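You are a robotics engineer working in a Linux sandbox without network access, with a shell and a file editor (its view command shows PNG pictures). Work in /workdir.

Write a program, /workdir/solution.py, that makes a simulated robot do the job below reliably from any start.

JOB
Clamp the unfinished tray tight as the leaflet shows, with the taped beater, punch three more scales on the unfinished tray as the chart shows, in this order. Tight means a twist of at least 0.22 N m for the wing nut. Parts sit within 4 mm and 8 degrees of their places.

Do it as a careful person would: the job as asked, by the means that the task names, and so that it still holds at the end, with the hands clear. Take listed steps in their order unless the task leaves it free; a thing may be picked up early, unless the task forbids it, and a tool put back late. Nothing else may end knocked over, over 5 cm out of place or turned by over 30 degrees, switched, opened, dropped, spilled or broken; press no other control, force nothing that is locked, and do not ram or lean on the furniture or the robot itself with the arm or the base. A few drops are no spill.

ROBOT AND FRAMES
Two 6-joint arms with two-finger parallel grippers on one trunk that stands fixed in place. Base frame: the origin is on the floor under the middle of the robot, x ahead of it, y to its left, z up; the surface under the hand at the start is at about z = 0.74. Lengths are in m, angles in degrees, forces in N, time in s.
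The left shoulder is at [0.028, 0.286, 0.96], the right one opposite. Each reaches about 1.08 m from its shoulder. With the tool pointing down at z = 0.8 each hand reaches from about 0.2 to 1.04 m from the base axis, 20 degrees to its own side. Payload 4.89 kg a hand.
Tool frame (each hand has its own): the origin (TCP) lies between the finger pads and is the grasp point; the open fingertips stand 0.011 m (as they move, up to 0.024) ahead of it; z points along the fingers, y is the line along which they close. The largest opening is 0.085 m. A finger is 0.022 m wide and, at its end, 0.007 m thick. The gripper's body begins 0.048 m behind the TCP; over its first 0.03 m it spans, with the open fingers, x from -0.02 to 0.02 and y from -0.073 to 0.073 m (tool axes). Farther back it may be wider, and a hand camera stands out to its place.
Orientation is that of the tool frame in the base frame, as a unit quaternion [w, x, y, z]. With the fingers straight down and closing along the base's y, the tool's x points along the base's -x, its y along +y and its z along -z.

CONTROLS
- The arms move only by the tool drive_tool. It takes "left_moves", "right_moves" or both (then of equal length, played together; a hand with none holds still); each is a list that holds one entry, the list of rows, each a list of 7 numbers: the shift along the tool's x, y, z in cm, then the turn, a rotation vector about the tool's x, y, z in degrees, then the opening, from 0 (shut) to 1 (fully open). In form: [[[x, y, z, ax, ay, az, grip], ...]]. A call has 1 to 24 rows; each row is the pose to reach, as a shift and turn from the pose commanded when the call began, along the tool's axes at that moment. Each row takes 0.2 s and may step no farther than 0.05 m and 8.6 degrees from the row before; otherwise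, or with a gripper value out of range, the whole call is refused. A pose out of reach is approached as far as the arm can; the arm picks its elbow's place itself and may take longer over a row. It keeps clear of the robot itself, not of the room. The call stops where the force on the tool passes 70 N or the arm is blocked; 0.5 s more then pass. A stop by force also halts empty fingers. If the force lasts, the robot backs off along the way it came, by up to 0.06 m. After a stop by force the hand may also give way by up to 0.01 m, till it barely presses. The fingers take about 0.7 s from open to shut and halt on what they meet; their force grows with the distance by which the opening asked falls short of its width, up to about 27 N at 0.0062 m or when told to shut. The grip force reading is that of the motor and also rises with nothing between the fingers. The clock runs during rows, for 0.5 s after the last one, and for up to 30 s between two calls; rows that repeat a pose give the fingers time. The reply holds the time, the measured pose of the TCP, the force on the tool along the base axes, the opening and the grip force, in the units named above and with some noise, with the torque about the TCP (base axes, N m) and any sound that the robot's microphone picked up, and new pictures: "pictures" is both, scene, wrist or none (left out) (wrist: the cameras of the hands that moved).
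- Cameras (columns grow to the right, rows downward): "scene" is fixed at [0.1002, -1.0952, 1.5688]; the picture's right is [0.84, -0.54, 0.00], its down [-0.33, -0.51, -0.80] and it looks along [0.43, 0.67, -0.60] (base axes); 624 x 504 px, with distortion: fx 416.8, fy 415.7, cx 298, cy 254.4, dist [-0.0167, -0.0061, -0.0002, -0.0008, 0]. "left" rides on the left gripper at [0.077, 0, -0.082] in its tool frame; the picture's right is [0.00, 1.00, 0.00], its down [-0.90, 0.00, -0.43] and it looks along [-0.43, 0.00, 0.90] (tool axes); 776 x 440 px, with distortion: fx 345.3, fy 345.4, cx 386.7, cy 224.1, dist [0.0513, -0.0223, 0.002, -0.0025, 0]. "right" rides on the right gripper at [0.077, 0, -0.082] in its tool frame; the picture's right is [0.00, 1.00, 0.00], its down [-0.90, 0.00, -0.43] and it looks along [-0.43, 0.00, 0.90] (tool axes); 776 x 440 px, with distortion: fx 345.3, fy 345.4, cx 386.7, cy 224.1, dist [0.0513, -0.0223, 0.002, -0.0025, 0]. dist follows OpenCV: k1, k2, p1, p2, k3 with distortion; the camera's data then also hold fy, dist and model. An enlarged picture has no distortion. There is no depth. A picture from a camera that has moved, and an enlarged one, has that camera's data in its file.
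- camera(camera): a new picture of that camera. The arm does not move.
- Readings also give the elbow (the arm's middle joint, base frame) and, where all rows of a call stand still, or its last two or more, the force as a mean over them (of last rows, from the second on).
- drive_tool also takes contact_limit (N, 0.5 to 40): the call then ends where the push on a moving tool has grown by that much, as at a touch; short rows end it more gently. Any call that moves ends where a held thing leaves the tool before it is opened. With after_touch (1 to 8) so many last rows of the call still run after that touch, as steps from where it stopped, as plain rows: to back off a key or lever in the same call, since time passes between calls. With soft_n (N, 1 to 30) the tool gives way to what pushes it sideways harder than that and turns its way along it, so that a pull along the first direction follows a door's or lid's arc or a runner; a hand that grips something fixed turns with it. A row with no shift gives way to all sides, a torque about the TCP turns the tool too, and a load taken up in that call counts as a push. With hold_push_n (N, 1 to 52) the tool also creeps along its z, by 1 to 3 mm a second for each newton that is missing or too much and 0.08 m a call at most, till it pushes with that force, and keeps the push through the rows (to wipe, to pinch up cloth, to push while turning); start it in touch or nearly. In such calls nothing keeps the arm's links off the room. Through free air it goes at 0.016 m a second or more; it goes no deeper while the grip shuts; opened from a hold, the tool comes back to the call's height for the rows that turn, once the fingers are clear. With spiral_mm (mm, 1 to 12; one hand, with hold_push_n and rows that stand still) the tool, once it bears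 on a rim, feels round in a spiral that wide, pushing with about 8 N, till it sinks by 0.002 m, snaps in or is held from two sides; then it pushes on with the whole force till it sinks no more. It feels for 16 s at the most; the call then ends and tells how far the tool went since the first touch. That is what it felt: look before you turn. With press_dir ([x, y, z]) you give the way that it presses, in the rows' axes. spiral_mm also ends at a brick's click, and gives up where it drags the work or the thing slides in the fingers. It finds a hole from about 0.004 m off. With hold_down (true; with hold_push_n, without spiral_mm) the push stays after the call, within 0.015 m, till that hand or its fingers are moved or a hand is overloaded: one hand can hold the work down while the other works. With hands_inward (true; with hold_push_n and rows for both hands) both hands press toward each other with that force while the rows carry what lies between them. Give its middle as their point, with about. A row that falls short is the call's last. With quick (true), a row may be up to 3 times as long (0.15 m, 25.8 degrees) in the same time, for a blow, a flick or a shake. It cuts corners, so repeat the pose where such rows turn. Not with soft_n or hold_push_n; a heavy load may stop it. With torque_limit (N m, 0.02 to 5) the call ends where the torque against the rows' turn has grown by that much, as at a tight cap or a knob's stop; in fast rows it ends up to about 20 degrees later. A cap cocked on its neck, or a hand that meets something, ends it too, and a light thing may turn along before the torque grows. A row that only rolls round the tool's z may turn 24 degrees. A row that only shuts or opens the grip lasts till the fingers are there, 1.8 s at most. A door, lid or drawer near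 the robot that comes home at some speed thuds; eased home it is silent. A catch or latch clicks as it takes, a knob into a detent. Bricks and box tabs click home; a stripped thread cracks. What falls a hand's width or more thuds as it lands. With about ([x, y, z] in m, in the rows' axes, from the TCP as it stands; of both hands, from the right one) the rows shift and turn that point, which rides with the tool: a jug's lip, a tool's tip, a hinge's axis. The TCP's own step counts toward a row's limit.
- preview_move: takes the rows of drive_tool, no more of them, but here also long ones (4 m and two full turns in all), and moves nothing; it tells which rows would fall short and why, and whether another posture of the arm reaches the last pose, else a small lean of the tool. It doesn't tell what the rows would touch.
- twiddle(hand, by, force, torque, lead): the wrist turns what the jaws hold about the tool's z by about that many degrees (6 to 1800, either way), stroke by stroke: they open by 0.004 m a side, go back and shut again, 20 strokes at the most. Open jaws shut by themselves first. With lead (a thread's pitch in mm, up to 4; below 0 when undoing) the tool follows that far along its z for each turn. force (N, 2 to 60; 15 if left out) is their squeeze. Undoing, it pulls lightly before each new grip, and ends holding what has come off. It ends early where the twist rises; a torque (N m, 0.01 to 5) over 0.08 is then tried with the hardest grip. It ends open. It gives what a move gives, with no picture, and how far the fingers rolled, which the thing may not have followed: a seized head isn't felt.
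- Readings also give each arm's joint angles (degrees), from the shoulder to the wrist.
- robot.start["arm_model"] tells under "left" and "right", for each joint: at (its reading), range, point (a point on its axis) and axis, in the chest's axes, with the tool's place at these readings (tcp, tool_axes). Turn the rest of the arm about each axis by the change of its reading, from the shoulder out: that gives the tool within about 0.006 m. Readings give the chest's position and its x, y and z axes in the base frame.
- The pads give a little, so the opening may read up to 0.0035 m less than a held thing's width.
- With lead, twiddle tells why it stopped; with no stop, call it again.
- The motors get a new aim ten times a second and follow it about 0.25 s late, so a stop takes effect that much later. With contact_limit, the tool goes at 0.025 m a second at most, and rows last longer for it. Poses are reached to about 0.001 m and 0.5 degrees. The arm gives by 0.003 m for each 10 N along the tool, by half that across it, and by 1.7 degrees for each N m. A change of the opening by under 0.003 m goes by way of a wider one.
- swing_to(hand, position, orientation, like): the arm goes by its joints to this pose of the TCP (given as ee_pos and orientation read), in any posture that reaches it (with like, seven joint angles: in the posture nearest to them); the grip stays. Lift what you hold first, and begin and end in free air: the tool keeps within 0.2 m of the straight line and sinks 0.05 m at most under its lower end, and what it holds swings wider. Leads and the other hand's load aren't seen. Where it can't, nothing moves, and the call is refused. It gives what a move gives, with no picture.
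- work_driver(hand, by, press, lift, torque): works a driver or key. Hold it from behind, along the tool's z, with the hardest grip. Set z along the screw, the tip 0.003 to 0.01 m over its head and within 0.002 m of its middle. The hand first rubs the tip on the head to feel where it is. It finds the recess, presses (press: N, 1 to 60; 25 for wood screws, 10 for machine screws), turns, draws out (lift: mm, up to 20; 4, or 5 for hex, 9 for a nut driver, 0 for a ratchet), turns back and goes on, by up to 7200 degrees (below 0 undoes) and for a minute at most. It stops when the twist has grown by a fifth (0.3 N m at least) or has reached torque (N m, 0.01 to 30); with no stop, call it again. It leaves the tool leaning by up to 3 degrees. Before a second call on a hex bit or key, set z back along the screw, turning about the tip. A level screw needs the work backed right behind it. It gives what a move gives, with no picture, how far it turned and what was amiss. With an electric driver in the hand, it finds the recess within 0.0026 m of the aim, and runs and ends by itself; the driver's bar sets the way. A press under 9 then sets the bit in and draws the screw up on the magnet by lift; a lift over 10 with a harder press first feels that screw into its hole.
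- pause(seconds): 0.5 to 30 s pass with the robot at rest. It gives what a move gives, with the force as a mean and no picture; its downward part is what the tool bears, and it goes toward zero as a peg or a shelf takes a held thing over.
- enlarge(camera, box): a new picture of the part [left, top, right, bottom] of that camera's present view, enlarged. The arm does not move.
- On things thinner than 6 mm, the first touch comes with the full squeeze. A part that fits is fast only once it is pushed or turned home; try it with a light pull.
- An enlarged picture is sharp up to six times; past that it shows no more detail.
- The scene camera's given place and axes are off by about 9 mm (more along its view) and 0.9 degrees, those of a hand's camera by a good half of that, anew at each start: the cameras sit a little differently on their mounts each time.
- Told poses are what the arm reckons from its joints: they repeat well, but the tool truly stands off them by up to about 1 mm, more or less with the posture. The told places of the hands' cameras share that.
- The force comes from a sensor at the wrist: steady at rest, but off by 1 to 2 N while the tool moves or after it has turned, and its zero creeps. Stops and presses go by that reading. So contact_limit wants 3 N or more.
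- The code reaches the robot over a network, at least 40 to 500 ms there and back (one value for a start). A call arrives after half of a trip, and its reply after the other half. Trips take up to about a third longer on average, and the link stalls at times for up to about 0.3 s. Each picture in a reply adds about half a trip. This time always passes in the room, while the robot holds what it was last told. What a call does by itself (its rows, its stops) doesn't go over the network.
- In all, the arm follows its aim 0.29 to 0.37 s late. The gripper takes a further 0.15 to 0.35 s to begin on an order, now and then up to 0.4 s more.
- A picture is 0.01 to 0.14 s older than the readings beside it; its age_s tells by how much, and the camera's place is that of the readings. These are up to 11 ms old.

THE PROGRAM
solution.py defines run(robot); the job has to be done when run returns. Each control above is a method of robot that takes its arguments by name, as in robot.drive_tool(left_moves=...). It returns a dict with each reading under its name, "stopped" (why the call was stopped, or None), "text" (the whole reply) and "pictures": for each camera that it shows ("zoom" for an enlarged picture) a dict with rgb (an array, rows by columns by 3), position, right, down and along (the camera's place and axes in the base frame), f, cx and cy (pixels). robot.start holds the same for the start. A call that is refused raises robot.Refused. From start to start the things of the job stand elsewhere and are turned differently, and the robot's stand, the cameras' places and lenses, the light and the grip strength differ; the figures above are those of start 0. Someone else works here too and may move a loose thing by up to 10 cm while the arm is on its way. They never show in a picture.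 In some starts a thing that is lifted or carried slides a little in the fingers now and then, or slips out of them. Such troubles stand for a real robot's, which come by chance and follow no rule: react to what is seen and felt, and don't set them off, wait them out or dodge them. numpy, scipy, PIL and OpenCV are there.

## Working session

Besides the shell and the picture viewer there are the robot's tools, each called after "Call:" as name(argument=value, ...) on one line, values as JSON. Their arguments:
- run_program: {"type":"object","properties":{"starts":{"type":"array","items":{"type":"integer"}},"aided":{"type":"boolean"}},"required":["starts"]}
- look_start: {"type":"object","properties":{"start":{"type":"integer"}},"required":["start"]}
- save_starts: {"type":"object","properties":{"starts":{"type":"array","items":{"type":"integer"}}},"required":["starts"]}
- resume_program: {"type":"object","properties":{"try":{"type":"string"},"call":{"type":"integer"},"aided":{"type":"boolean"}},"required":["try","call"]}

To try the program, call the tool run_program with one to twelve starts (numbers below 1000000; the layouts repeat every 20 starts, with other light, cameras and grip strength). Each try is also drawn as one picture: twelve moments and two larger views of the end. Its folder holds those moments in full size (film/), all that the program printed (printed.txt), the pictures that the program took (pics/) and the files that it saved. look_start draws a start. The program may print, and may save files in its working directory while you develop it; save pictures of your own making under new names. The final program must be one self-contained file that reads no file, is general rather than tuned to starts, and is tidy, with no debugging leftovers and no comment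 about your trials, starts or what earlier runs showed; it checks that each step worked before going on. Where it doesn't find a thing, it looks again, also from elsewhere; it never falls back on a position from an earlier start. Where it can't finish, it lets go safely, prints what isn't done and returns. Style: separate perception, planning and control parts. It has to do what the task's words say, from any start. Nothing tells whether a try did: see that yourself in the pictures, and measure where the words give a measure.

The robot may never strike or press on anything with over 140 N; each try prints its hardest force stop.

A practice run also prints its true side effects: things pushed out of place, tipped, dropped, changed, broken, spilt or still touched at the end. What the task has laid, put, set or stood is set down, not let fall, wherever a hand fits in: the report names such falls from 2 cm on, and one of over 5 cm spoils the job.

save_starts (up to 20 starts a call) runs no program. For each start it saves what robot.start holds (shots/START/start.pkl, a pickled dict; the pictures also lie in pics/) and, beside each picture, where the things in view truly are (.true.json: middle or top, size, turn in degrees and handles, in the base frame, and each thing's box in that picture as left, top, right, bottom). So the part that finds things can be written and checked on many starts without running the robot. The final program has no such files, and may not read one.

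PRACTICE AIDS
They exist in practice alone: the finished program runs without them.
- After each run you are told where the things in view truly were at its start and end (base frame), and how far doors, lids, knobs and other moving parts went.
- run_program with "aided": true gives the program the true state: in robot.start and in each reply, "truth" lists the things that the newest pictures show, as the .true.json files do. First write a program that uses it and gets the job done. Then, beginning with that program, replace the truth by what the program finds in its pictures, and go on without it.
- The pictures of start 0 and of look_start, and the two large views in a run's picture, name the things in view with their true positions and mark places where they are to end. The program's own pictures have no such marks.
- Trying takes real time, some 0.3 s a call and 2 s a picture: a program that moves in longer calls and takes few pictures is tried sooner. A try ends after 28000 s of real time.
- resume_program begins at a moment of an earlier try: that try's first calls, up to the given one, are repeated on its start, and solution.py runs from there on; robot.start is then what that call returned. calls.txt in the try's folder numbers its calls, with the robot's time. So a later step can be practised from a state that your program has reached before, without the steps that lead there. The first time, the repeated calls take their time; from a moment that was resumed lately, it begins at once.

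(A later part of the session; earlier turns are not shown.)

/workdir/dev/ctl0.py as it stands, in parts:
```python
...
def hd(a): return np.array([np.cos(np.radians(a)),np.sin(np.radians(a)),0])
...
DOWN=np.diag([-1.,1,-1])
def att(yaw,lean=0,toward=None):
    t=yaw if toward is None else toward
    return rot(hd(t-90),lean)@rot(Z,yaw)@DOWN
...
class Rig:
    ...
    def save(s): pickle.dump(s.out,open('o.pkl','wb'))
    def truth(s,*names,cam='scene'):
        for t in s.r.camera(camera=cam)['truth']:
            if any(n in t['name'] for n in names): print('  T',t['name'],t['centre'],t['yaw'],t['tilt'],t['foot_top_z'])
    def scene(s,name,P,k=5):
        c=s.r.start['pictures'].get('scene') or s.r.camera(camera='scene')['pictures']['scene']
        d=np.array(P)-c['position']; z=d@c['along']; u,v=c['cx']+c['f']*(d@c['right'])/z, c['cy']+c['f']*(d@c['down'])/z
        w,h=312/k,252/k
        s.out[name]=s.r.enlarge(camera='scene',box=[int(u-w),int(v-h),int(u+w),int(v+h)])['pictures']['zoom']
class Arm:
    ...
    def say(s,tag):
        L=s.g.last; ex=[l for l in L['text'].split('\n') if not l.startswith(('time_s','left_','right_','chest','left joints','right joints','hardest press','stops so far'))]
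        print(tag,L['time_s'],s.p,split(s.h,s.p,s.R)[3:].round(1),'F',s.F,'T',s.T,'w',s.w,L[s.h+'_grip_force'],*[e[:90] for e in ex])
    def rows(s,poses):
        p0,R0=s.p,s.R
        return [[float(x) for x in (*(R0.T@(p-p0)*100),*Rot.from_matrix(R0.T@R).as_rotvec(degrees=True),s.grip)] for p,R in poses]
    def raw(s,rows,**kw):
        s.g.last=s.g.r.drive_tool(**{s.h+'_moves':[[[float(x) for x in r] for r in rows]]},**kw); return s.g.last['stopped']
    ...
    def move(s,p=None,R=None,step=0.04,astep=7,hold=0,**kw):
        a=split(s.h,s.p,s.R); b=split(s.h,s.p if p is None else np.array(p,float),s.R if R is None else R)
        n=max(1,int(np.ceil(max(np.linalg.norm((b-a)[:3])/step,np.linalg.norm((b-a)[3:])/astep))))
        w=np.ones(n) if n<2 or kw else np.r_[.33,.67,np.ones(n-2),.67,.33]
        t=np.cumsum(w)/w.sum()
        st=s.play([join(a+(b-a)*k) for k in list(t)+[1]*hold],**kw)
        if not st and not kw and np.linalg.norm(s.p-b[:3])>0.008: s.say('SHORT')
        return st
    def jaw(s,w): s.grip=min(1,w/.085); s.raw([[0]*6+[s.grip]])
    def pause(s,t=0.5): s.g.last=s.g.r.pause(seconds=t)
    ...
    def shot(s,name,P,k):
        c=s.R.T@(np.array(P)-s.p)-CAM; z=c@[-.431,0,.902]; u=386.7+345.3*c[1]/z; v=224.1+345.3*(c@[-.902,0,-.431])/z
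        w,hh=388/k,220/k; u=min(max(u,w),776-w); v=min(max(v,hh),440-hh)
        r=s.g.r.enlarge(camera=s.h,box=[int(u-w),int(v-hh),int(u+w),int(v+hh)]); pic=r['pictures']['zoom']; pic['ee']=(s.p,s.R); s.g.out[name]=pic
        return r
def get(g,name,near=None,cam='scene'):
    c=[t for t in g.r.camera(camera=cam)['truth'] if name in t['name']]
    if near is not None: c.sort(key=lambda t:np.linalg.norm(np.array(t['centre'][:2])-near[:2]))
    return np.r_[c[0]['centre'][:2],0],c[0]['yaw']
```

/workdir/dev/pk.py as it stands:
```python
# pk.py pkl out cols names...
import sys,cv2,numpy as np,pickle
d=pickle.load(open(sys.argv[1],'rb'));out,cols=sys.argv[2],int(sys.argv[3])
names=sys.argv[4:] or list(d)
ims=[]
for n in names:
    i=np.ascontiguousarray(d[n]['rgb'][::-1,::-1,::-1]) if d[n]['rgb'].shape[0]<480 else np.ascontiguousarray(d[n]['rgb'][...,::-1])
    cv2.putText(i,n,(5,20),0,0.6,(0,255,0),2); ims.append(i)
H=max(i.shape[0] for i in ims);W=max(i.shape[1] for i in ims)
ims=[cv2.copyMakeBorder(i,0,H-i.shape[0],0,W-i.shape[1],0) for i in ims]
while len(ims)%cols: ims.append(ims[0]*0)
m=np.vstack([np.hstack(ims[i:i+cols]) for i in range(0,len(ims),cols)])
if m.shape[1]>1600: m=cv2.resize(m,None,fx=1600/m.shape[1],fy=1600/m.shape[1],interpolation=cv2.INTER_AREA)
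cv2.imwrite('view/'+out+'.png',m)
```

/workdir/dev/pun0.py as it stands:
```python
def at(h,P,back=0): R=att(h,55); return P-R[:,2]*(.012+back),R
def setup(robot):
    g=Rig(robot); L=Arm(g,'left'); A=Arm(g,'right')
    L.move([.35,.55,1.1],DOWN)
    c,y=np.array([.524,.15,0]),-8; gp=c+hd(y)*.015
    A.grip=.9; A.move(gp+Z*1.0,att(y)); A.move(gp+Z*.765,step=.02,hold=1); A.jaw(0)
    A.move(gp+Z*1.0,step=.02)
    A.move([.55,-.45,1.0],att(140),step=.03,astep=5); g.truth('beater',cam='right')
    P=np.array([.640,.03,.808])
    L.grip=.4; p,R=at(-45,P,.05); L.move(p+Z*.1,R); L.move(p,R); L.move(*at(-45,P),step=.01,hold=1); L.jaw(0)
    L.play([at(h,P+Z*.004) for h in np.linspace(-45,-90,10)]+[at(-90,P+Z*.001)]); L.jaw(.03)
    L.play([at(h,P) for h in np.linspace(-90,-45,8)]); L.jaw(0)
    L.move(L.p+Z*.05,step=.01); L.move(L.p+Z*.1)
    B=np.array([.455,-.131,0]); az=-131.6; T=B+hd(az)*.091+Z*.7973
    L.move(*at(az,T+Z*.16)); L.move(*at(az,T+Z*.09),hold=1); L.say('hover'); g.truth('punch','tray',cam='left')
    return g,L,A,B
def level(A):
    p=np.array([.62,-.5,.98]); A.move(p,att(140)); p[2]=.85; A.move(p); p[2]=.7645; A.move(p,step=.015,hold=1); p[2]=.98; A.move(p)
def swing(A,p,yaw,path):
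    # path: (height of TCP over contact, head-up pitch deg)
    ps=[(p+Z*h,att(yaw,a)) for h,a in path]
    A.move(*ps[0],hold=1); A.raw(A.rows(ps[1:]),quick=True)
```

View /workdir/view/a.png

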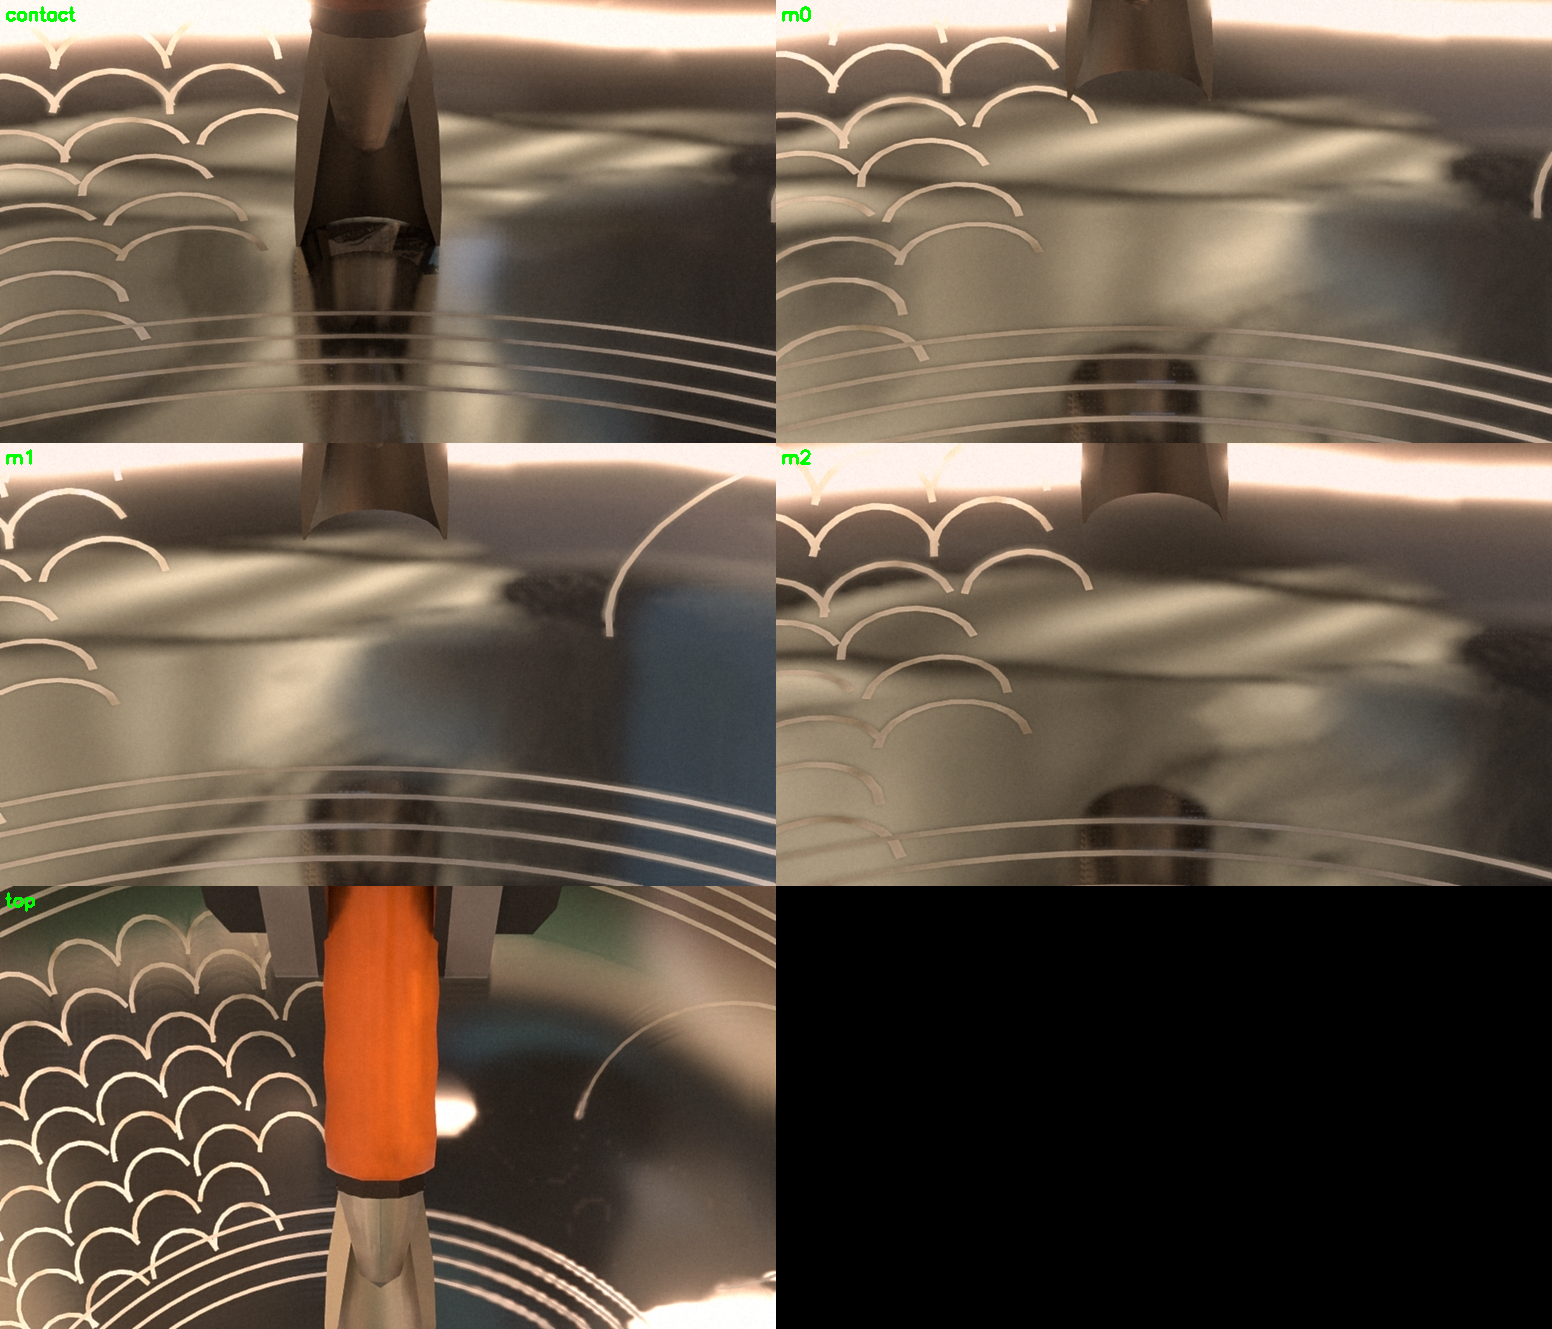

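```bash
cd /workdir; sed -n 368,415p runs/022_start8/calls.txt | tr '\n' ';'; cat dev/ctl0.py dev/pun0.py > solution.py; cat >> solution.py <<'E'
def run(robot):
    g,L,A,B=setup(robot)
    for n in(1,2):
        A.move([.55,-.45,1.2],att(140),hold=1); t=g.last['time_s']
        A.raw([[0,0,14.9*(k+1),0,0,0,0] for k in range(n)],quick=True); print(n,g.last['time_s']-t,A.p); A.pause(); print(A.p)
    az=-131.6; T=B+hd(az)*.091+Z*.7973
    L.move(*at(az,T+Z*.09),hold=1); L.move(L.p-Z*.04,step=.002,contact_limit=3); L.raw([[0]*7]*4,hold_push_n=4,hold_down=True,press_dir=[float(x) for x in L.R.T@-Z]); L.say('hold')
    p=T+hd(az+90)*.09+hd(az)*.006; p[2]=1.2
    A.move(A.p+Z*.2); A.move(p,att(az+270),hold=2); g.truth('beater','punch'); A.jaw(.085); A.pause(1); A.say('drop'); g.truth('beater','punch'); g.scene('sc',T,3)
    L.move(L.p+Z*.016,hold=1); L.shot('m',T,4); L.shot('m1',T,1.5)
    g.save()
E
```

```text
368 753.2 s camera;369 756.2 s drive_tool;370 758.3 s drive_tool;371 760.9 s drive_tool;372 763.4 s drive_tool;373 764.7 s drive_tool;374 764.9 s enlarge;375 766.8 s drive_tool;376 771.4 s drive_tool;377 773.1 s drive_tool;378 776.3 s drive_tool;379 777.8 s drive_tool;380 778.0 s camera;381 781.2 s drive_tool;382 783.2 s drive_tool;383 785.9 s drive_tool;384 788.4 s drive_tool;385 789.7 s drive_tool;386 789.9 s enlarge;387 791.8 s drive_tool;388 796.3 s drive_tool;389 798.0 s drive_tool;390 801.1 s drive_tool;391 803.0 s drive_tool;392 803.1 s camera;393 805.7 s drive_tool;394 807.8 s drive_tool;395 810.5 s drive_tool;396 813.0 s drive_tool;397 816.0 s drive_tool;398 817.9 s drive_tool;399 818.1 s camera;400 820.7 s drive_tool;401 822.7 s drive_tool;402 825.4 s drive_tool;403 827.9 s drive_tool;404 830.9 s drive_tool;405 833.0 s drive_tool;406 833.1 s camera;407 835.7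 s drive_tool;408 837.8 s drive_tool;409 840.5 s drive_tool;410 842.9 s drive_tool;411 844.2 s drive_tool;412 844.4 s enlarge;413 846.4 s drive_tool;414 850.0 s drive_tool;415 850.2 s enlarge;
```

Call:
resume_program(try="014_start8", call=340, aided=true)

```text
start 8: the program ran to its end; ended at 770 s after 41 calls; force stops 0; side effects: bench punch is still touched; picture: runs/023_start8/film.png
truly, at the start (base frame, m): ring pad middle [0.694, -0.155, 0.747], turned -172.0 degrees; unfinished tray middle [0.729, -0.612, 0.761], turned -92.0 degrees; clamp strap middle [0.304, -0.046, 0.746], turned -41.0 degrees; clamp strap middle [0.349, -0.402, 0.746], turned -36.0 degrees; wing nut middle [0.294, 0.052, 0.753], turned 45.0 degrees; wing nut middle [0.454, -0.404, 0.753], turned 147.0 degrees; taped beater middle [0.524, 0.15, 0.755], turned -8.0 degrees; orange punch middle [0.639, 0.03, 0.796], turned 0.0 degrees; clamping leaflet middle [0.914, -0.184, 0.873], turned -90.0 degrees
truly, at the end (base frame, m): unfinished tray middle [0.455, -0.132, 0.805], turned -89.0 degrees; clamp strap middle [0.454, 0.049, 0.832], turned 86.0 degrees; clamp strap middle [0.455, -0.31, 0.831], turned -90.0 degrees; wing nut middle [0.455, 0.049, 0.851], turned 90.0 degrees; wing nut middle [0.455, -0.309, 0.85], turned -22.0 degrees; taped beater middle [0.666, -0.251, 0.773], turned -168.0 degrees; orange punch middle [0.396, -0.197, 0.858], turned -132.0 degrees
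  T taped beater [0.563, -0.46, 0.99] 140.0 0 [0.974, 1.005]
hover 741.3 [ 0.4012 -0.1915  0.8938] [ -41.2   36.6 -131.5] F [-1.4 -2.9  1.5] T [-0.07 -0.01 -0.11] w 0.0122 27.8
  T unfinished tray [0.455, -0.131, 0.805] -89.0 0 [0.784, 0.826]
  T orange punch [0.396, -0.197, 0.873] -131.0 3 [0.825, 0.921]
1 1.1000000000000227 [ 0.5504 -0.4504  1.0521]
[ 0.5499 -0.4503  1.0515]
2 1.3999999999999773 [ 0.55   -0.4509  0.9024]
[ 0.5503 -0.4508  0.9018]
hold 758.6 [ 0.4016 -0.1919  0.8633] [ -41.2   36.7 -131.9] F [-0.4  0.3  3.2] T [0.   0.06 0.01] w 0.0122 27.9
  T taped beater [0.47, -0.275, 1.189] 138.0 0 [1.174, 1.205]
  T orange punch [0.396, -0.198, 0.843] -132.0 3 [0.795, 0.891]
drop 767.4 [ 0.458  -0.2639  1.1999] [ -0.   -0.1 138.2] F [ 1.6  1.7 -0.9] T [-0.23  0.27 -0.07] w 0.0853 0.1
  T taped beater [0.666, -0.251, 0.773] -168.0 7 [0.736, 0.809]
  T orange punch [0.397, -0.198, 0.843] -132.0 3 [0.795, 0.891]
```

```bash
cd /workdir; python dev/pk.py runs/023_start8/o.pkl a 2
```

```text
(no output)
```

View /workdir/view/a.png

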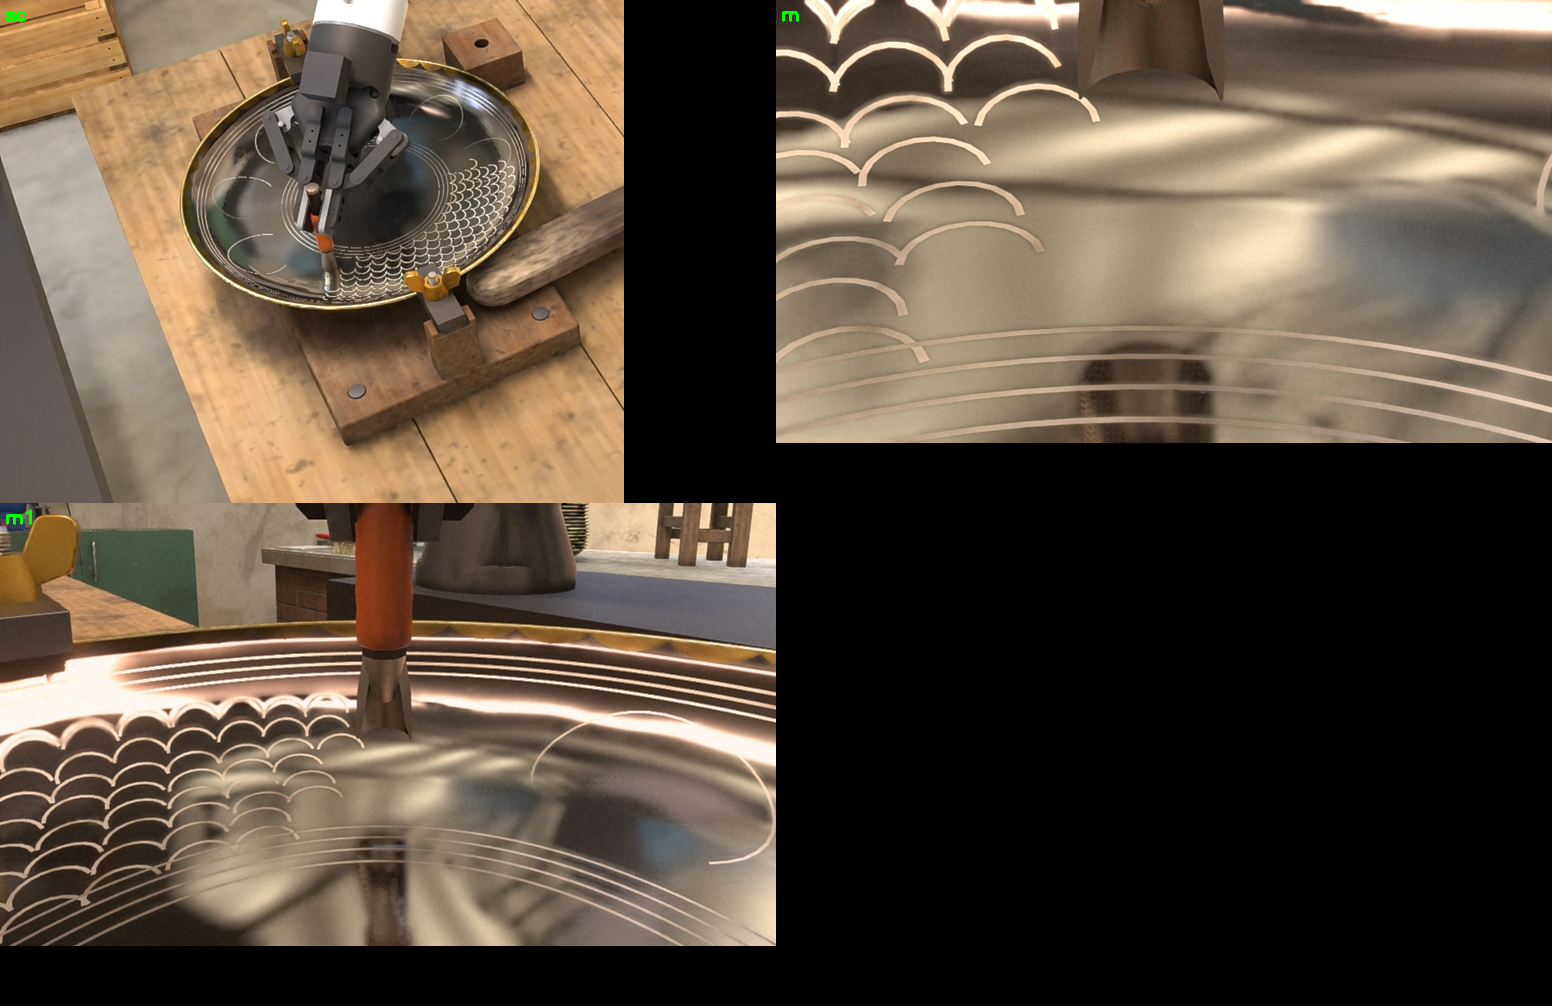

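```bash
cd /workdir; cat dev/ctl0.py dev/pun0.py > solution.py; cat >> solution.py <<'E'
def run(robot):
    g=Rig(robot); L=Arm(g,'left'); A=Arm(g,'right')
    for j in robot.start['arm_model']['right']['joints'] if 'joints' in robot.start['arm_model']['right'] else [robot.start['arm_model']['right']]: print(j)
    L.move([.35,.55,1.1],DOWN)
    for yaw in(140,90,0):
      o=[]
      for row in([0]*6,[0,0,5,0,0,0],[0,0,7.5,0,0,0],[0,0,10,0,0,0],[0,0,14.9,0,0,0],[0,0,0,0,25,0],[0,0,0,0,17,0],[0,0,10,0,17,0],[0,0,10,0,25,0],[0,0,14.9,0,25,0],[0,0,0,0,0,25]):
        A.move([.5,-.3,1.1],att(yaw)); t=g.last['time_s']
        A.raw([row+[1],[0]*6+[1]]*5,quick=True); o.append(round((g.last['time_s']-t-.7)/10,2))
      print(yaw,o)
    B=np.array([.4553,-.13,0]); pad=np.array([.694,-.155,0])
    A.grip=.88; A.move(pad+[0,-.066,.93],DOWN); A.move(pad+[0,-.066,.7635],DOWN,hold=1); A.jaw(0)
    A.move(pad+[0,-.066,.85],DOWN); A.move(B+[0,-.066,.85],DOWN); A.move(B+[0,-.066,.794],DOWN,step=.01)
    A.jaw(.07); A.move(B+[0,-.066,.95])
    az=160; R=att(az+90+180,51,az+180); A.grip=.42
    for i in range(2):
        tr,yaw=get(g,'tray')
        gp=tr+hd(az)*.150+Z*.7745
        A.move(gp-R[:,2]*.06+Z*.1,R); A.move(gp-R[:,2]*.06,R)
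    A.move(gp,R,step=.01,hold=1); A.jaw(0)
    A.move(gp+Z*.16,R,step=.02); az=140; R=att(az+90+180,51,az+180)
    A.move(B+hd(az)*.152+Z*.935,R,step=.03); A.move(B+hd(az)*.152+Z*.84,R,step=.02,hold=1)
    A.move(np.r_[A.p[:2],.8195],R,step=.005); A.jaw(.03); A.move(A.p-R[:,2]*.06);A.move(A.p+Z*.2); g.truth('tray','beater')
    robot.start=g.last
    g,L,A,B=setup(robot)
    for i,(d,path,n) in enumerate(((.14,[(.25,40),(.105,15),(-.04,-10),(-.04,-10),(.1,10)],2),)):
        az=-160; T=B+hd(az)*.08+Z*.7973
        L.move(*at(az,T+Z*.09),hold=1); L.move(L.p-Z*.04,step=.002,contact_limit=3); L.raw([[0]*7]*4,hold_push_n=4,hold_down=True,press_dir=[float(x) for x in L.R.T@-Z]); L.say('hold')
        p=T+hd(az+90)*d+hd(az)*.006; p[2]=.916
        for k in range(n):
            swing(A,p,az+270,path); A.say('hit'); g.truth('beater','punch'); level(A)
        L.move(L.p+Z*.016,hold=1); L.shot(f'm{i}',T,4)
    g.save()
E
```

```text
(no output)
```

Call:
run_program(starts=[8], aided=true)

```text
start 8: the program ran to its end; ended at 295 s after 131 calls; force stops 0; side effects: bench punch is still touched; picture: runs/024_start8/film.png
truly, at the start (base frame, m): ring pad middle [0.694, -0.155, 0.747], turned -172.0 degrees; unfinished tray middle [0.729, -0.612, 0.761], turned -92.0 degrees; clamp strap middle [0.304, -0.046, 0.746], turned -41.0 degrees; clamp strap middle [0.349, -0.402, 0.746], turned -36.0 degrees; wing nut middle [0.294, 0.052, 0.753], turned 45.0 degrees; wing nut middle [0.454, -0.404, 0.753], turned 147.0 degrees; taped beater middle [0.524, 0.15, 0.755], turned -8.0 degrees; orange punch middle [0.639, 0.03, 0.796], turned 0.0 degrees; clamping leaflet middle [0.914, -0.184, 0.873], turned -90.0 degrees
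truly, at the end (base frame, m): unfinished tray middle [0.455, -0.13, 0.805], turned -112.0 degrees; clamp strap middle [0.304, -0.046, 0.746], turned -41.0 degrees; clamp strap middle [0.349, -0.402, 0.746], turned -36.0 degrees; wing nut middle [0.294, 0.052, 0.753], turned 45.0 degrees; wing nut middle [0.454, -0.404, 0.753], turned 147.0 degrees; taped beater middle [0.634, -0.511, 0.966], turned 140.0 degrees; orange punch middle [0.383, -0.157, 0.858], turned -160.0 degrees
{'at': [-5.7, 13.61, 0.0, 80.25, 93.88, 90.0, -5.66], 'range': [[-170.0, 170.0], [-95.0, 112.0], [0.0, 0.0], [2.0, 164.0], [-66.0, 273.0], [-170.0, 170.0], [-175.0, 175.0]], 'point': [[0.06, -0.42, 0.0], [0.0737, -0.2827, 0.0], [0.0737, -0.2827, 0.0], [0.1602, -0.423, 0.4131], [0.5494, -0.4618, 0.3867], [0.562, -0.3354, 0.3867], [0.6615, -0.3454, 0.2867]], 'axis': [[0.0, 0.0, 1.0], [0.0993, 0.9951, 0.0], [0.0, 0.0, 0.0], [0.0993, 0.9951, 0.0], [-0.0993, -0.9951, 0.0], [-0.9951, 0.0993, -0.0003], [0.0003, 0.0, -1.0]], 'slides': [False, False, False, False, False, False, False], 'tcp': [0.6616, -0.3454, 0.1446], 'tool_axes': [[-1.0, 0.0008, -0.0003], [0.0008, 1.0, 0.0], [0.0003, 0.0, -1.0]]}
140 [0.22, 0.22, 0.23, 0.23, 0.21, 0.24, 0.22, 0.27, 0.33, 0.41, 0.22]
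90 [0.22, 0.22, 0.23, 0.23, 0.21, 0.22, 0.21, 0.22, 0.22, 0.22, 0.22]
0 [0.21, 0.22, 0.22, 0.23, 0.21, 0.22, 0.31, 0.24, 0.24, 0.22, 0.21]
  T unfinished tray [0.455, -0.13, 0.805] -112.0 0 [0.784, 0.826]
  T taped beater [0.524, 0.15, 0.755] -8.0 0 [0.74, 0.77]
  T taped beater [0.561, -0.46, 0.989] 140.0 1 [0.971, 1.008]
hover 253.0 [ 0.4009 -0.1915  0.8941] [ -41.    36.4 -131.7] F [-1.8 -2.2  0.7] T [ 0.   -0.13 -0.02] w 0.0122 27.4
  T unfinished tray [0.455, -0.13, 0.805] -112.0 0 [0.784, 0.826]
  T orange punch [0.396, -0.197, 0.875] -132.0 3 [0.827, 0.923]
hold 262.3 [ 0.3894 -0.155   0.8618] [ -19.    51.8 -159.7] F [-0.1  0.1  3.2] T [ 0.01  0.03 -0.02] w 0.0122 28.0
hit 267.3 [ 0.4214 -0.2915  1.0157] [  9.5   3.3 109.9] F [ 1.6  1.7 -4.5] T [-0.17  0.25  0.  ] w 0.0469 27.7
  T taped beater [0.427, -0.305, 0.998] 110.0 33 [0.888, 1.109]
  T orange punch [0.382, -0.158, 0.843] -160.0 4 [0.795, 0.891]
hit 282.9 [ 0.4224 -0.291   1.0153] [  9.4   3.2 110.3] F [ 2.1  0.9 -4.7] T [-0.03  0.3  -0.01] w 0.0469 27.1
  T taped beater [0.428, -0.305, 0.998] 110.0 31 [0.894, 1.102]
  T orange punch [0.383, -0.157, 0.843] -160.0 4 [0.795, 0.891]
```

```bash
cd /workdir; python dev/pk.py runs/024_start8/o.pkl a 2
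```

```text
(no output)
```

View /workdir/view/a.png

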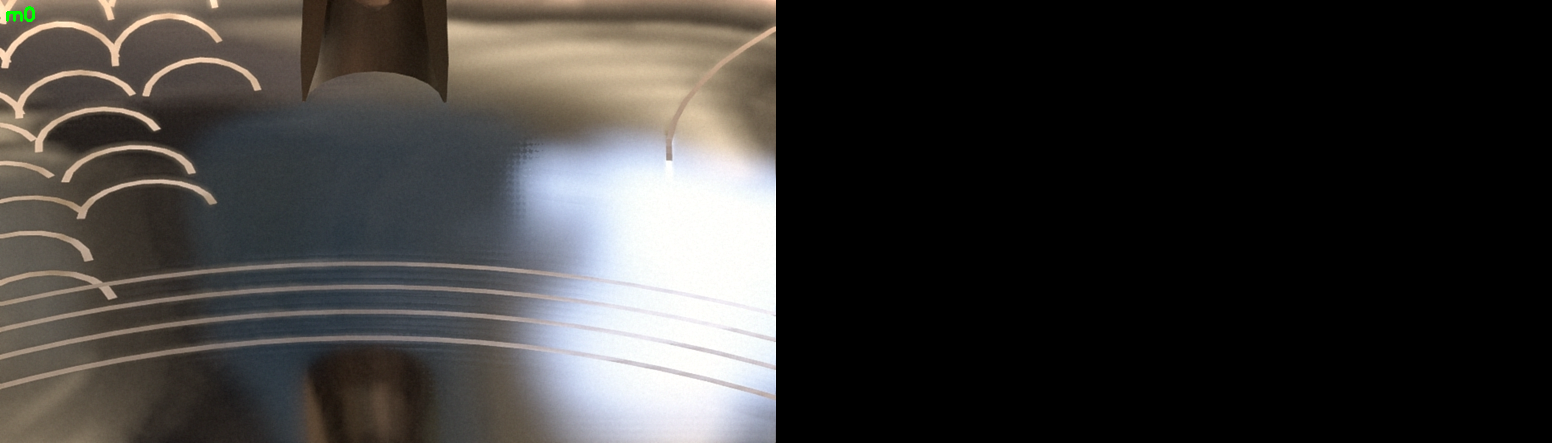

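```bash
cd /workdir; cat dev/ctl0.py dev/pun0.py > solution.py; sed -i 's/gp=c+hd(y)\*.015/gp=c-hd(y)*.0/' solution.py; cat >> solution.py <<'E'
def run(robot):
    g,L,A,B=setup(robot); level(A)
    def place(az,r,grip):
        T=B+hd(az)*r+Z*.795
        L.move(*at(az,T+Z*.09),hold=1); L.move(L.p-Z*.04,step=.002,contact_limit=3); L.move(L.p-Z*.001)
        if grip: L.jaw(L.w+grip)
        L.say('hold'); return T
    def see(T,n): L.jaw(0); L.move(L.p+Z*.016,hold=1); L.shot(n,T,4)
    T=place(-130.5,.091,0)
    p=T+hd(-80)*.15; p[2]=.916
    ps=[(p+Z*h,att(100,a)) for h,a in [(.25,38),(.101,13),(-.048,-12),(-.048,-12),(.1,10)]]
    A.move(*ps[0],hold=1); t=g.last['time_s']; A.raw(A.rows(ps[1:]),quick=True); print(g.last['time_s']-t); A.say('hit'); g.truth('beater','punch'); level(A); see(T,'fast')
    p=np.array([.62,-.5,.7645]); A.move(p,step=.02); A.move(p+Z*.002,att(140,-38),astep=4); A.say('lean'); A.move(p+Z*.25); g.truth('beater')
    for i,(H,dl) in enumerate(((.06,.01),(.11,.02))):
        T=place(-129,.0988,0)
        p=T+hd(-40)*.14; p[2]=.95
        A.move(p+Z*.05,att(140,-38)); A.move(p); A.move(p-Z*.06,step=.003,contact_limit=10); A.say('touch'); g.truth('beater','punch'); g.scene(f's{i}',T+Z*.1,3)
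        A.move(A.p+Z*H,hold=1); q=A.p; R=A.R
        A.raw(A.rows([(q-Z*(H+dl),R)]*2+[(q,R)]),quick=True); A.say('hit'); print(g.last['stopped']); g.truth('beater','punch'); A.move(q); see(T,f'stiff{i}')
    g.save()
E
```

```text
(no output)
```

Call:
resume_program(try="014_start8", call=340, aided=true)

```text
start 8: the program ran to its end; ended at 832 s after 74 calls; force stops 0; side effects: bench punch is still touched; picture: runs/025_start8/film.png
truly, at the start (base frame, m): ring pad middle [0.694, -0.155, 0.747], turned -172.0 degrees; unfinished tray middle [0.729, -0.612, 0.761], turned -92.0 degrees; clamp strap middle [0.304, -0.046, 0.746], turned -41.0 degrees; clamp strap middle [0.349, -0.402, 0.746], turned -36.0 degrees; wing nut middle [0.294, 0.052, 0.753], turned 45.0 degrees; wing nut middle [0.454, -0.404, 0.753], turned 147.0 degrees; taped beater middle [0.524, 0.15, 0.755], turned -8.0 degrees; orange punch middle [0.639, 0.03, 0.796], turned 0.0 degrees; clamping leaflet middle [0.914, -0.184, 0.873], turned -90.0 degrees
truly, at the end (base frame, m): unfinished tray middle [0.455, -0.132, 0.805], turned -89.0 degrees; clamp strap middle [0.455, -0.31, 0.831], turned -90.0 degrees; wing nut middle [0.455, -0.309, 0.85], turned -21.0 degrees; taped beater middle [0.509, -0.305, 0.998], turned 140.0 degrees; orange punch middle [0.395, -0.207, 0.858], turned -129.0 degrees
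  T taped beater [0.552, -0.451, 0.988] 140.0 0 [0.973, 1.004]
hover 740.9 [ 0.4006 -0.1922  0.8938] [ -41.5   36.5 -131.5] F [-1.6 -3.   1.3] T [-0.07  0.01 -0.1 ] w 0.0122 27.7
  T unfinished tray [0.455, -0.131, 0.805] -89.0 0 [0.784, 0.826]
  T orange punch [0.395, -0.199, 0.874] -132.0 3 [0.826, 0.922]
hold 757.0 [ 0.403  -0.193   0.8622] [ -41.6   36.  -131. ] F [-0.3 -0.1  3.2] T [-0.01  0.1  -0.02] w 0.0122 28.2
2.0
hit 762.1 [ 0.4214 -0.3476  1.0155] [  9.9   1.8 100. ] F [ 1.2  1.7 -4.3] T [-0.17  0.19 -0.02] w 0.0469 27.7
  T taped beater [0.422, -0.349, 1.004] 100.0 35 [0.889, 1.119]
  T orange punch [0.398, -0.199, 0.843] -131.0 2 [0.795, 0.891]
lean 781.7 [ 0.6193 -0.4997  0.7636] [-24.5 -29.2 139.8] F [ 0.6  1.3 -1.7] T [-0.06  0.13 -0.09] w 0.0469 28.1
  T taped beater [0.628, -0.507, 1.011] 140.0 2 [0.989, 1.033]
hold 791.2 [ 0.3991 -0.2005  0.8631] [ -43.1   34.7 -128.9] F [-0.3  0.4  3.5] T [0.05 0.   0.02] w 0.0122 28.1
touch 800.4 [ 0.5002 -0.2977  0.8897] [-24.3 -29.2 139.9] F [ 0.3 -0.2 -3.2] T [0.1  0.13 0.03] w 0.0469 27.7
  T taped beater [0.509, -0.304, 0.887] 140.0 7 [0.849, 0.925]
  T orange punch [0.394, -0.207, 0.843] -129.0 3 [0.795, 0.891]
hit 804.6 [ 0.5    -0.2974  0.9496] [-24.3 -29.2 139.9] F [ 0.  -0.1 -4.5] T [-0.02 -0.01 -0.01] w 0.0469 27.5
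None
  T taped beater [0.509, -0.304, 0.948] 140.0 9 [0.904, 0.992]
  T orange punch [0.394, -0.207, 0.843] -129.0 3 [0.795, 0.891]
hold 815.2 [ 0.3994 -0.2009  0.8628] [ -42.8   34.5 -128.8] F [0.  0.3 3.8] T [ 0.02  0.02 -0.02] w 0.0122 27.7
touch 823.5 [ 0.4997 -0.2979  0.8904] [-24.3 -29.3 139.9] F [ 0.7  0.  -3.2] T [ 0.01  0.15 -0.06] w 0.0469 27.9
  T taped beater [0.508, -0.305, 0.888] 140.0 9 [0.844, 0.932]
  T orange punch [0.395, -0.207, 0.843] -129.0 2 [0.795, 0.891]
hit 828.0 [ 0.5003 -0.2977  0.9997] [-24.3 -29.2 139.9] F [ 0.4  0.5 -3.4] T [-0.05  0.09 -0.08] w 0.0469 27.9
None
  T taped beater [0.509, -0.305, 0.998] 140.0 10 [0.95, 1.045]
  T orange punch [0.394, -0.207, 0.843] -129.0 2 [0.795, 0.891]
```

```bash
cd /workdir; python dev/pk.py runs/025_start8/o.pkl a 2
```

```text
(no output)
```

View /workdir/view/a.png

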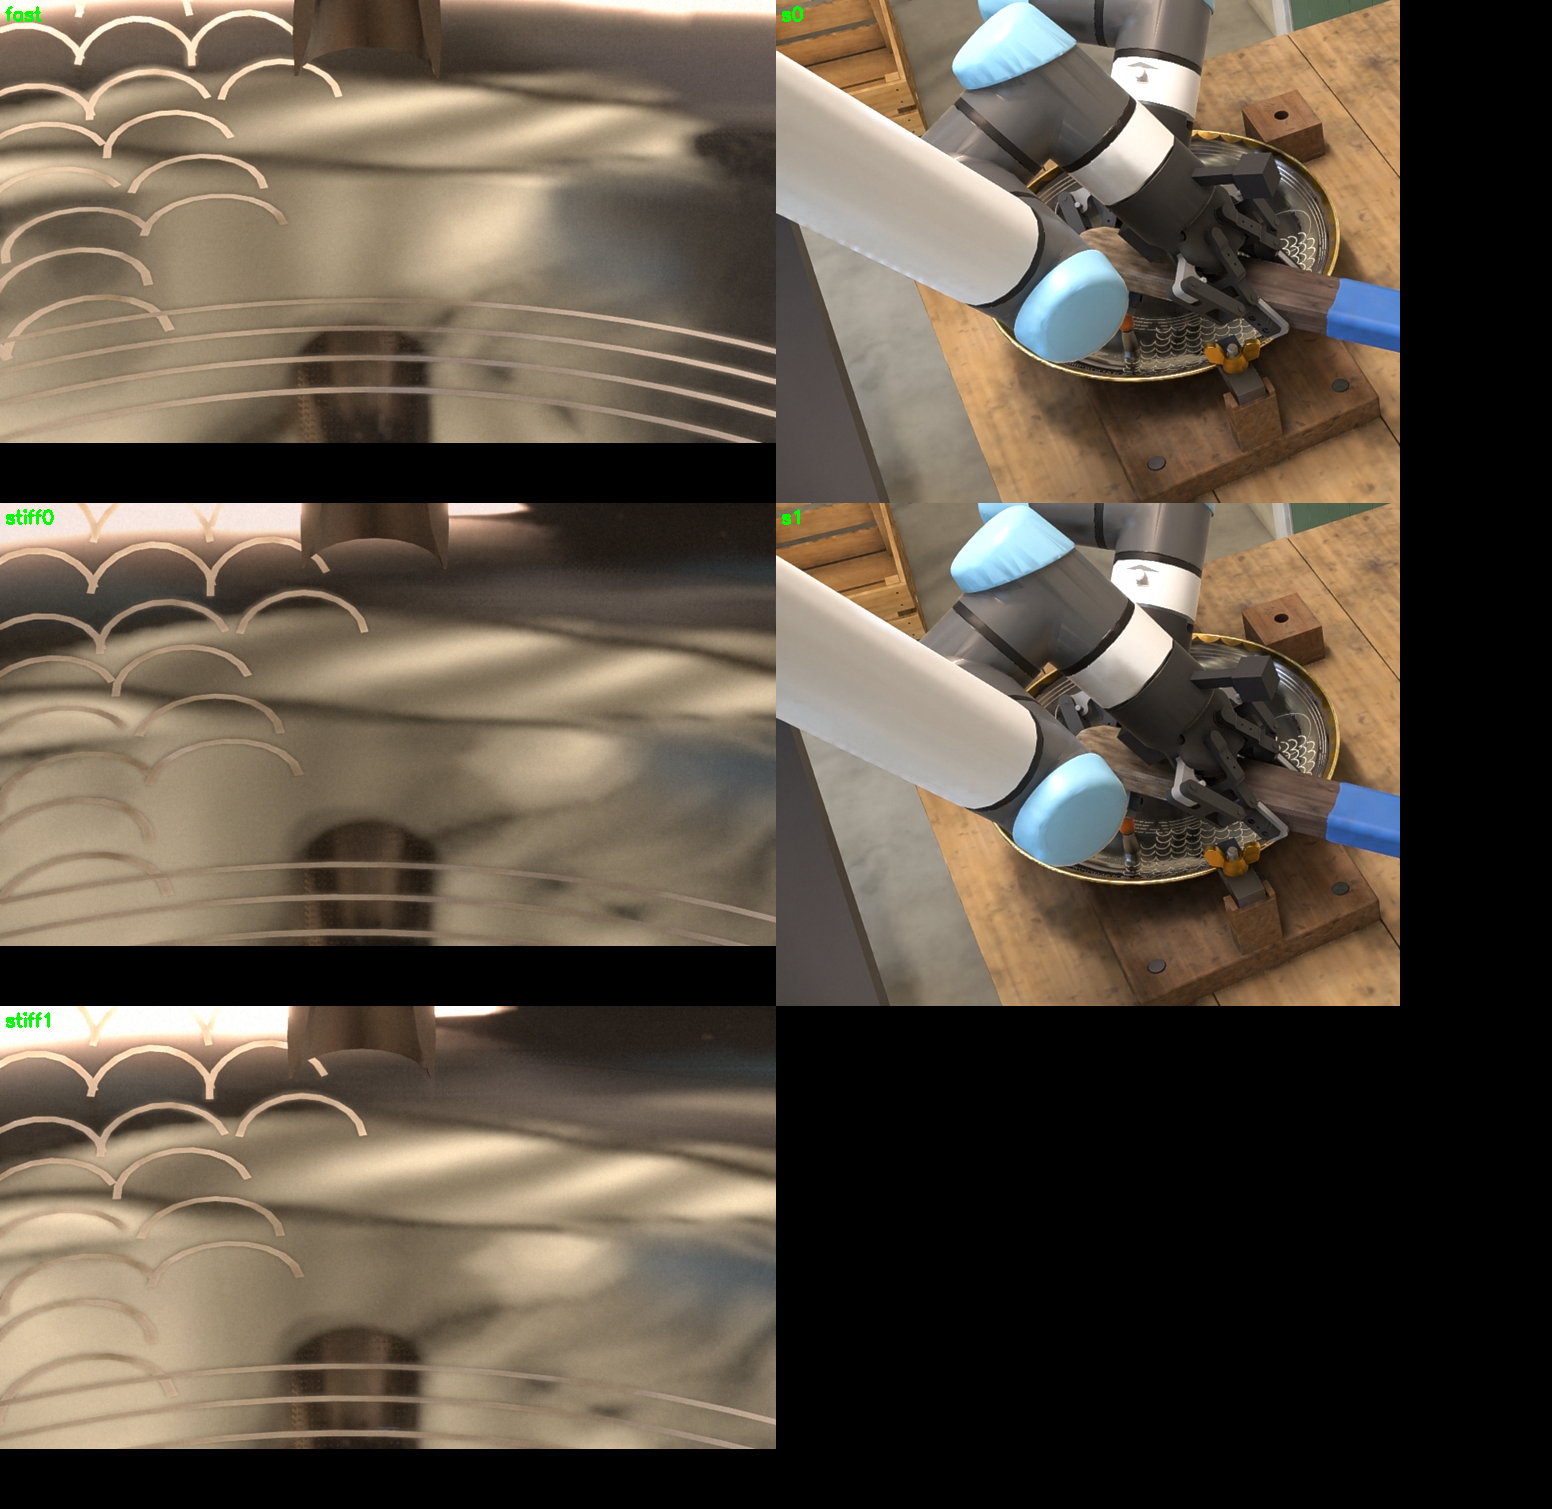

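```bash
cd /workdir; cat dev/ctl0.py dev/pun0.py > solution.py; cat >> solution.py <<'E'
def run(robot):
    g,L,A,B=setup(robot); level(A)
    def place(az,r,grip):
        T=B+hd(az)*r+Z*.795
        L.move(*at(az,T+Z*.09),hold=1); L.move(L.p-Z*.04,step=.002,contact_limit=3); L.move(L.p-Z*.001)
        if grip: L.jaw(L.w+grip)
        L.say('hold'); return T
    def see(T,n): L.jaw(0); L.move(L.p+Z*.016,hold=1); L.shot(n,T,4)
    R=att(50,90,140); A.move([.4,-.4,1.05],att(50)); A.move([.3,-.33,1.05],R)
    for i,(H,dl,grip) in enumerate(((.1,.015,0),(.115,.033,0),(.115,.033,.001))):
        T=place(-130.5,.091,grip)
        p=T+hd(-130)*.138-R[:,2]*.01; p[2]=.925
        A.move(p+Z*.05,R); A.move(p); A.move(p-Z*.02,step=.002,contact_limit=3); A.say('touch'); g.truth('beater'); g.scene('s',T+Z*.1,3)
        A.move(A.p+Z*H,hold=1); q=A.p
        A.raw(A.rows([(q-Z*(H+dl),R)]*2+[(q,R)]),quick=True); A.say('hit'); g.truth('beater','punch'); A.move(q); see(T,f'stiff{i}')
    print([t for t in robot.camera(camera='left')['truth']])
    A.move([.4,-.4,1.05],att(50)); A.move([.62,-.55,1],att(90)); A.move([.62,-.55,.766],step=.02); A.jaw(.08); A.move([.62,-.55,1]); A.jaw(0)
    R=att(50,15)
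    T=place(-139,.091,0); p=T.copy(); p[2]=.93; A.move(p+Z*.1,R); A.move(p); A.move(p-Z*.05,step=.002,contact_limit=5); A.say('touch'); q=A.p+Z*.1
    A.move(q,hold=1); A.raw(A.rows([(q-Z*.125,R)]*2+[(q,R)]),quick=True); A.say('hit'); A.move(q); see(T,'finger')
    g.save()
E
```

```text
(no output)
```

Call:
resume_program(try="014_start8", call=340, aided=true)

```text
start 8: the program ran to its end; ended at 867 s after 95 calls; force stops 0; side effects: bench punch tipped; picture: runs/026_start8/film.png
truly, at the start (base frame, m): ring pad middle [0.694, -0.155, 0.747], turned -172.0 degrees; unfinished tray middle [0.729, -0.612, 0.761], turned -92.0 degrees; clamp strap middle [0.304, -0.046, 0.746], turned -41.0 degrees; clamp strap middle [0.349, -0.402, 0.746], turned -36.0 degrees; wing nut middle [0.294, 0.052, 0.753], turned 45.0 degrees; wing nut middle [0.454, -0.404, 0.753], turned 147.0 degrees; taped beater middle [0.524, 0.15, 0.755], turned -8.0 degrees; orange punch middle [0.639, 0.03, 0.796], turned 0.0 degrees; clamping leaflet middle [0.914, -0.184, 0.873], turned -90.0 degrees
truly, at the end (base frame, m): unfinished tray middle [0.455, -0.132, 0.805], turned -89.0 degrees; clamp strap middle [0.454, 0.049, 0.832], turned 86.0 degrees; clamp strap middle [0.455, -0.31, 0.831], turned -90.0 degrees; wing nut middle [0.455, 0.049, 0.851], turned 90.0 degrees; wing nut middle [0.455, -0.309, 0.85], turned -22.0 degrees; taped beater middle [0.621, -0.571, 0.755], turned 90.0 degrees; orange punch middle [0.427, -0.164, 0.802], turned -88.0 degrees
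9.0 90 [0.986, 1.035]
  T orange punch [0.397, -0.199, 0.843] -131.0 2 [0.795, 0.891]
hold 785.3 [ 0.4026 -0.1932  0.8638] [ -41.9   35.8 -130.6] F [-0.2  0.3  2.6] T [-0.01  0.03  0.03] w 0.0122 28.0
touch 790.8 [ 0.3148 -0.3127  0.9096] [58.  68.7 50.4] F [ 0.3  0.5 -3. ] T [ 0.28 -0.09  0.11] w 0.0473 28.4 stopped in row 10 (right hand): the force on the tool changed by as much as was asked; the
  T taped beater [0.294, -0.32, 0.909] 49.0 90 [0.882, 0.936]
hit 796.0 [ 0.3154 -0.3114  1.0249] [57.6 69.1 50. ] F [ 0.  -0.2 -5.2] T [ 0.19  0.1  -0.07] w 0.0469 27.6
  T taped beater [0.294, -0.32, 1.025] 49.0 90 [1.001, 1.049]
  T orange punch [0.398, -0.199, 0.843] -130.0 3 [0.795, 0.891]
hold 808.3 [ 0.4023 -0.1933  0.8628] [ -41.7   35.7 -130.6] F [-0.3  0.1  0. ] T [-0.02 -0.01  0.04] w 0.0133 0.0
touch 814.5 [ 0.3152 -0.3126  0.9055] [57.6 69.1 50. ] F [ 0.2 -0.3 -3.8] T [ 0.06 -0.06 -0.02] w 0.0469 27.8
  T taped beater [0.294, -0.321, 0.906] 49.0 90 [0.882, 0.93]
hit 818.9 [ 0.3142 -0.3132  1.0195] [58.2 68.5 49.6] F [ 0.2  0.2 -4.3] T [0.15 0.   0.04] w 0.0469 27.3
  T taped beater [0.293, -0.322, 1.019] 49.0 90 [0.995, 1.044]
  T orange punch [0.427, -0.164, 0.802] -88.0 90 [0.795, 0.808]
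[{'name': 'unfinished tray', 'centre': [0.455, -0.132, 0.805], 'size': [0.322, 0.322, 0.042], 'yaw': -89.0, 'tilt': 0, 'foot_top_z': [0.784, 0.826]}, {'name': 'clamp strap', 'centre': [0.455, -0.31, 0.831], 'size': [0.066, 0.024, 0.012], 'yaw': -90.0, 'tilt': 1, 'foot_top_z': [0.825, 0.838]}, {'name': 'wing nut', 'centre': [0.455, 0.049, 0.851], 'size': [0.046, 0.021, 0.026], 'yaw': 90.0, 'tilt': 0, 'foot_top_z': [0.838, 0.864]}, {'name': 'wing nut', 'centre': [0.455, -0.309, 0.85], 'size': [0.046, 0.021, 0.026], 'yaw': -22.0, 'tilt': 1, 'foot_top_z': [0.837, 0.864]}, {'name': 'taped beater', 'centre': [0.293, -0.322, 1.02], 'size': [0.358, 0.047, 0.03], 'yaw': 49.0, 'tilt': 90, 'foot_top_z': [0.996, 1.045]}, {'name': 'orange punch', 'centre': [0.427, -0.164, 0.802], 'size': [0.013, 0.013, 0.096], 'yaw': -88.0, 'tilt': 90, 'foot_top_z': [0.795, 0.808]}]
hold 848.5 [ 0.3936 -0.1843  0.8511] [ -36.3   41.3 -139. ] F [-0.1  0.2  0.1] T [-0.01 -0.04  0.03] w 0.0 19.9
touch 859.1 [ 0.3863 -0.1906  0.8894] [11.2 -9.5 50. ] F [-1.3 -0.8 -0.6] T [ 0.   -0.06 -0.04] w 0.0 22.6 stopped in row 22 (right hand): the force on the tool changed by as much as was asked (han
hit 862.7 [ 0.3854 -0.1908  0.9885] [ 11.6 -10.   49.9] F [-0.2 -0.2 -0.7] T [ 0.04 -0.01 -0.03] w 0.0 22.0
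```

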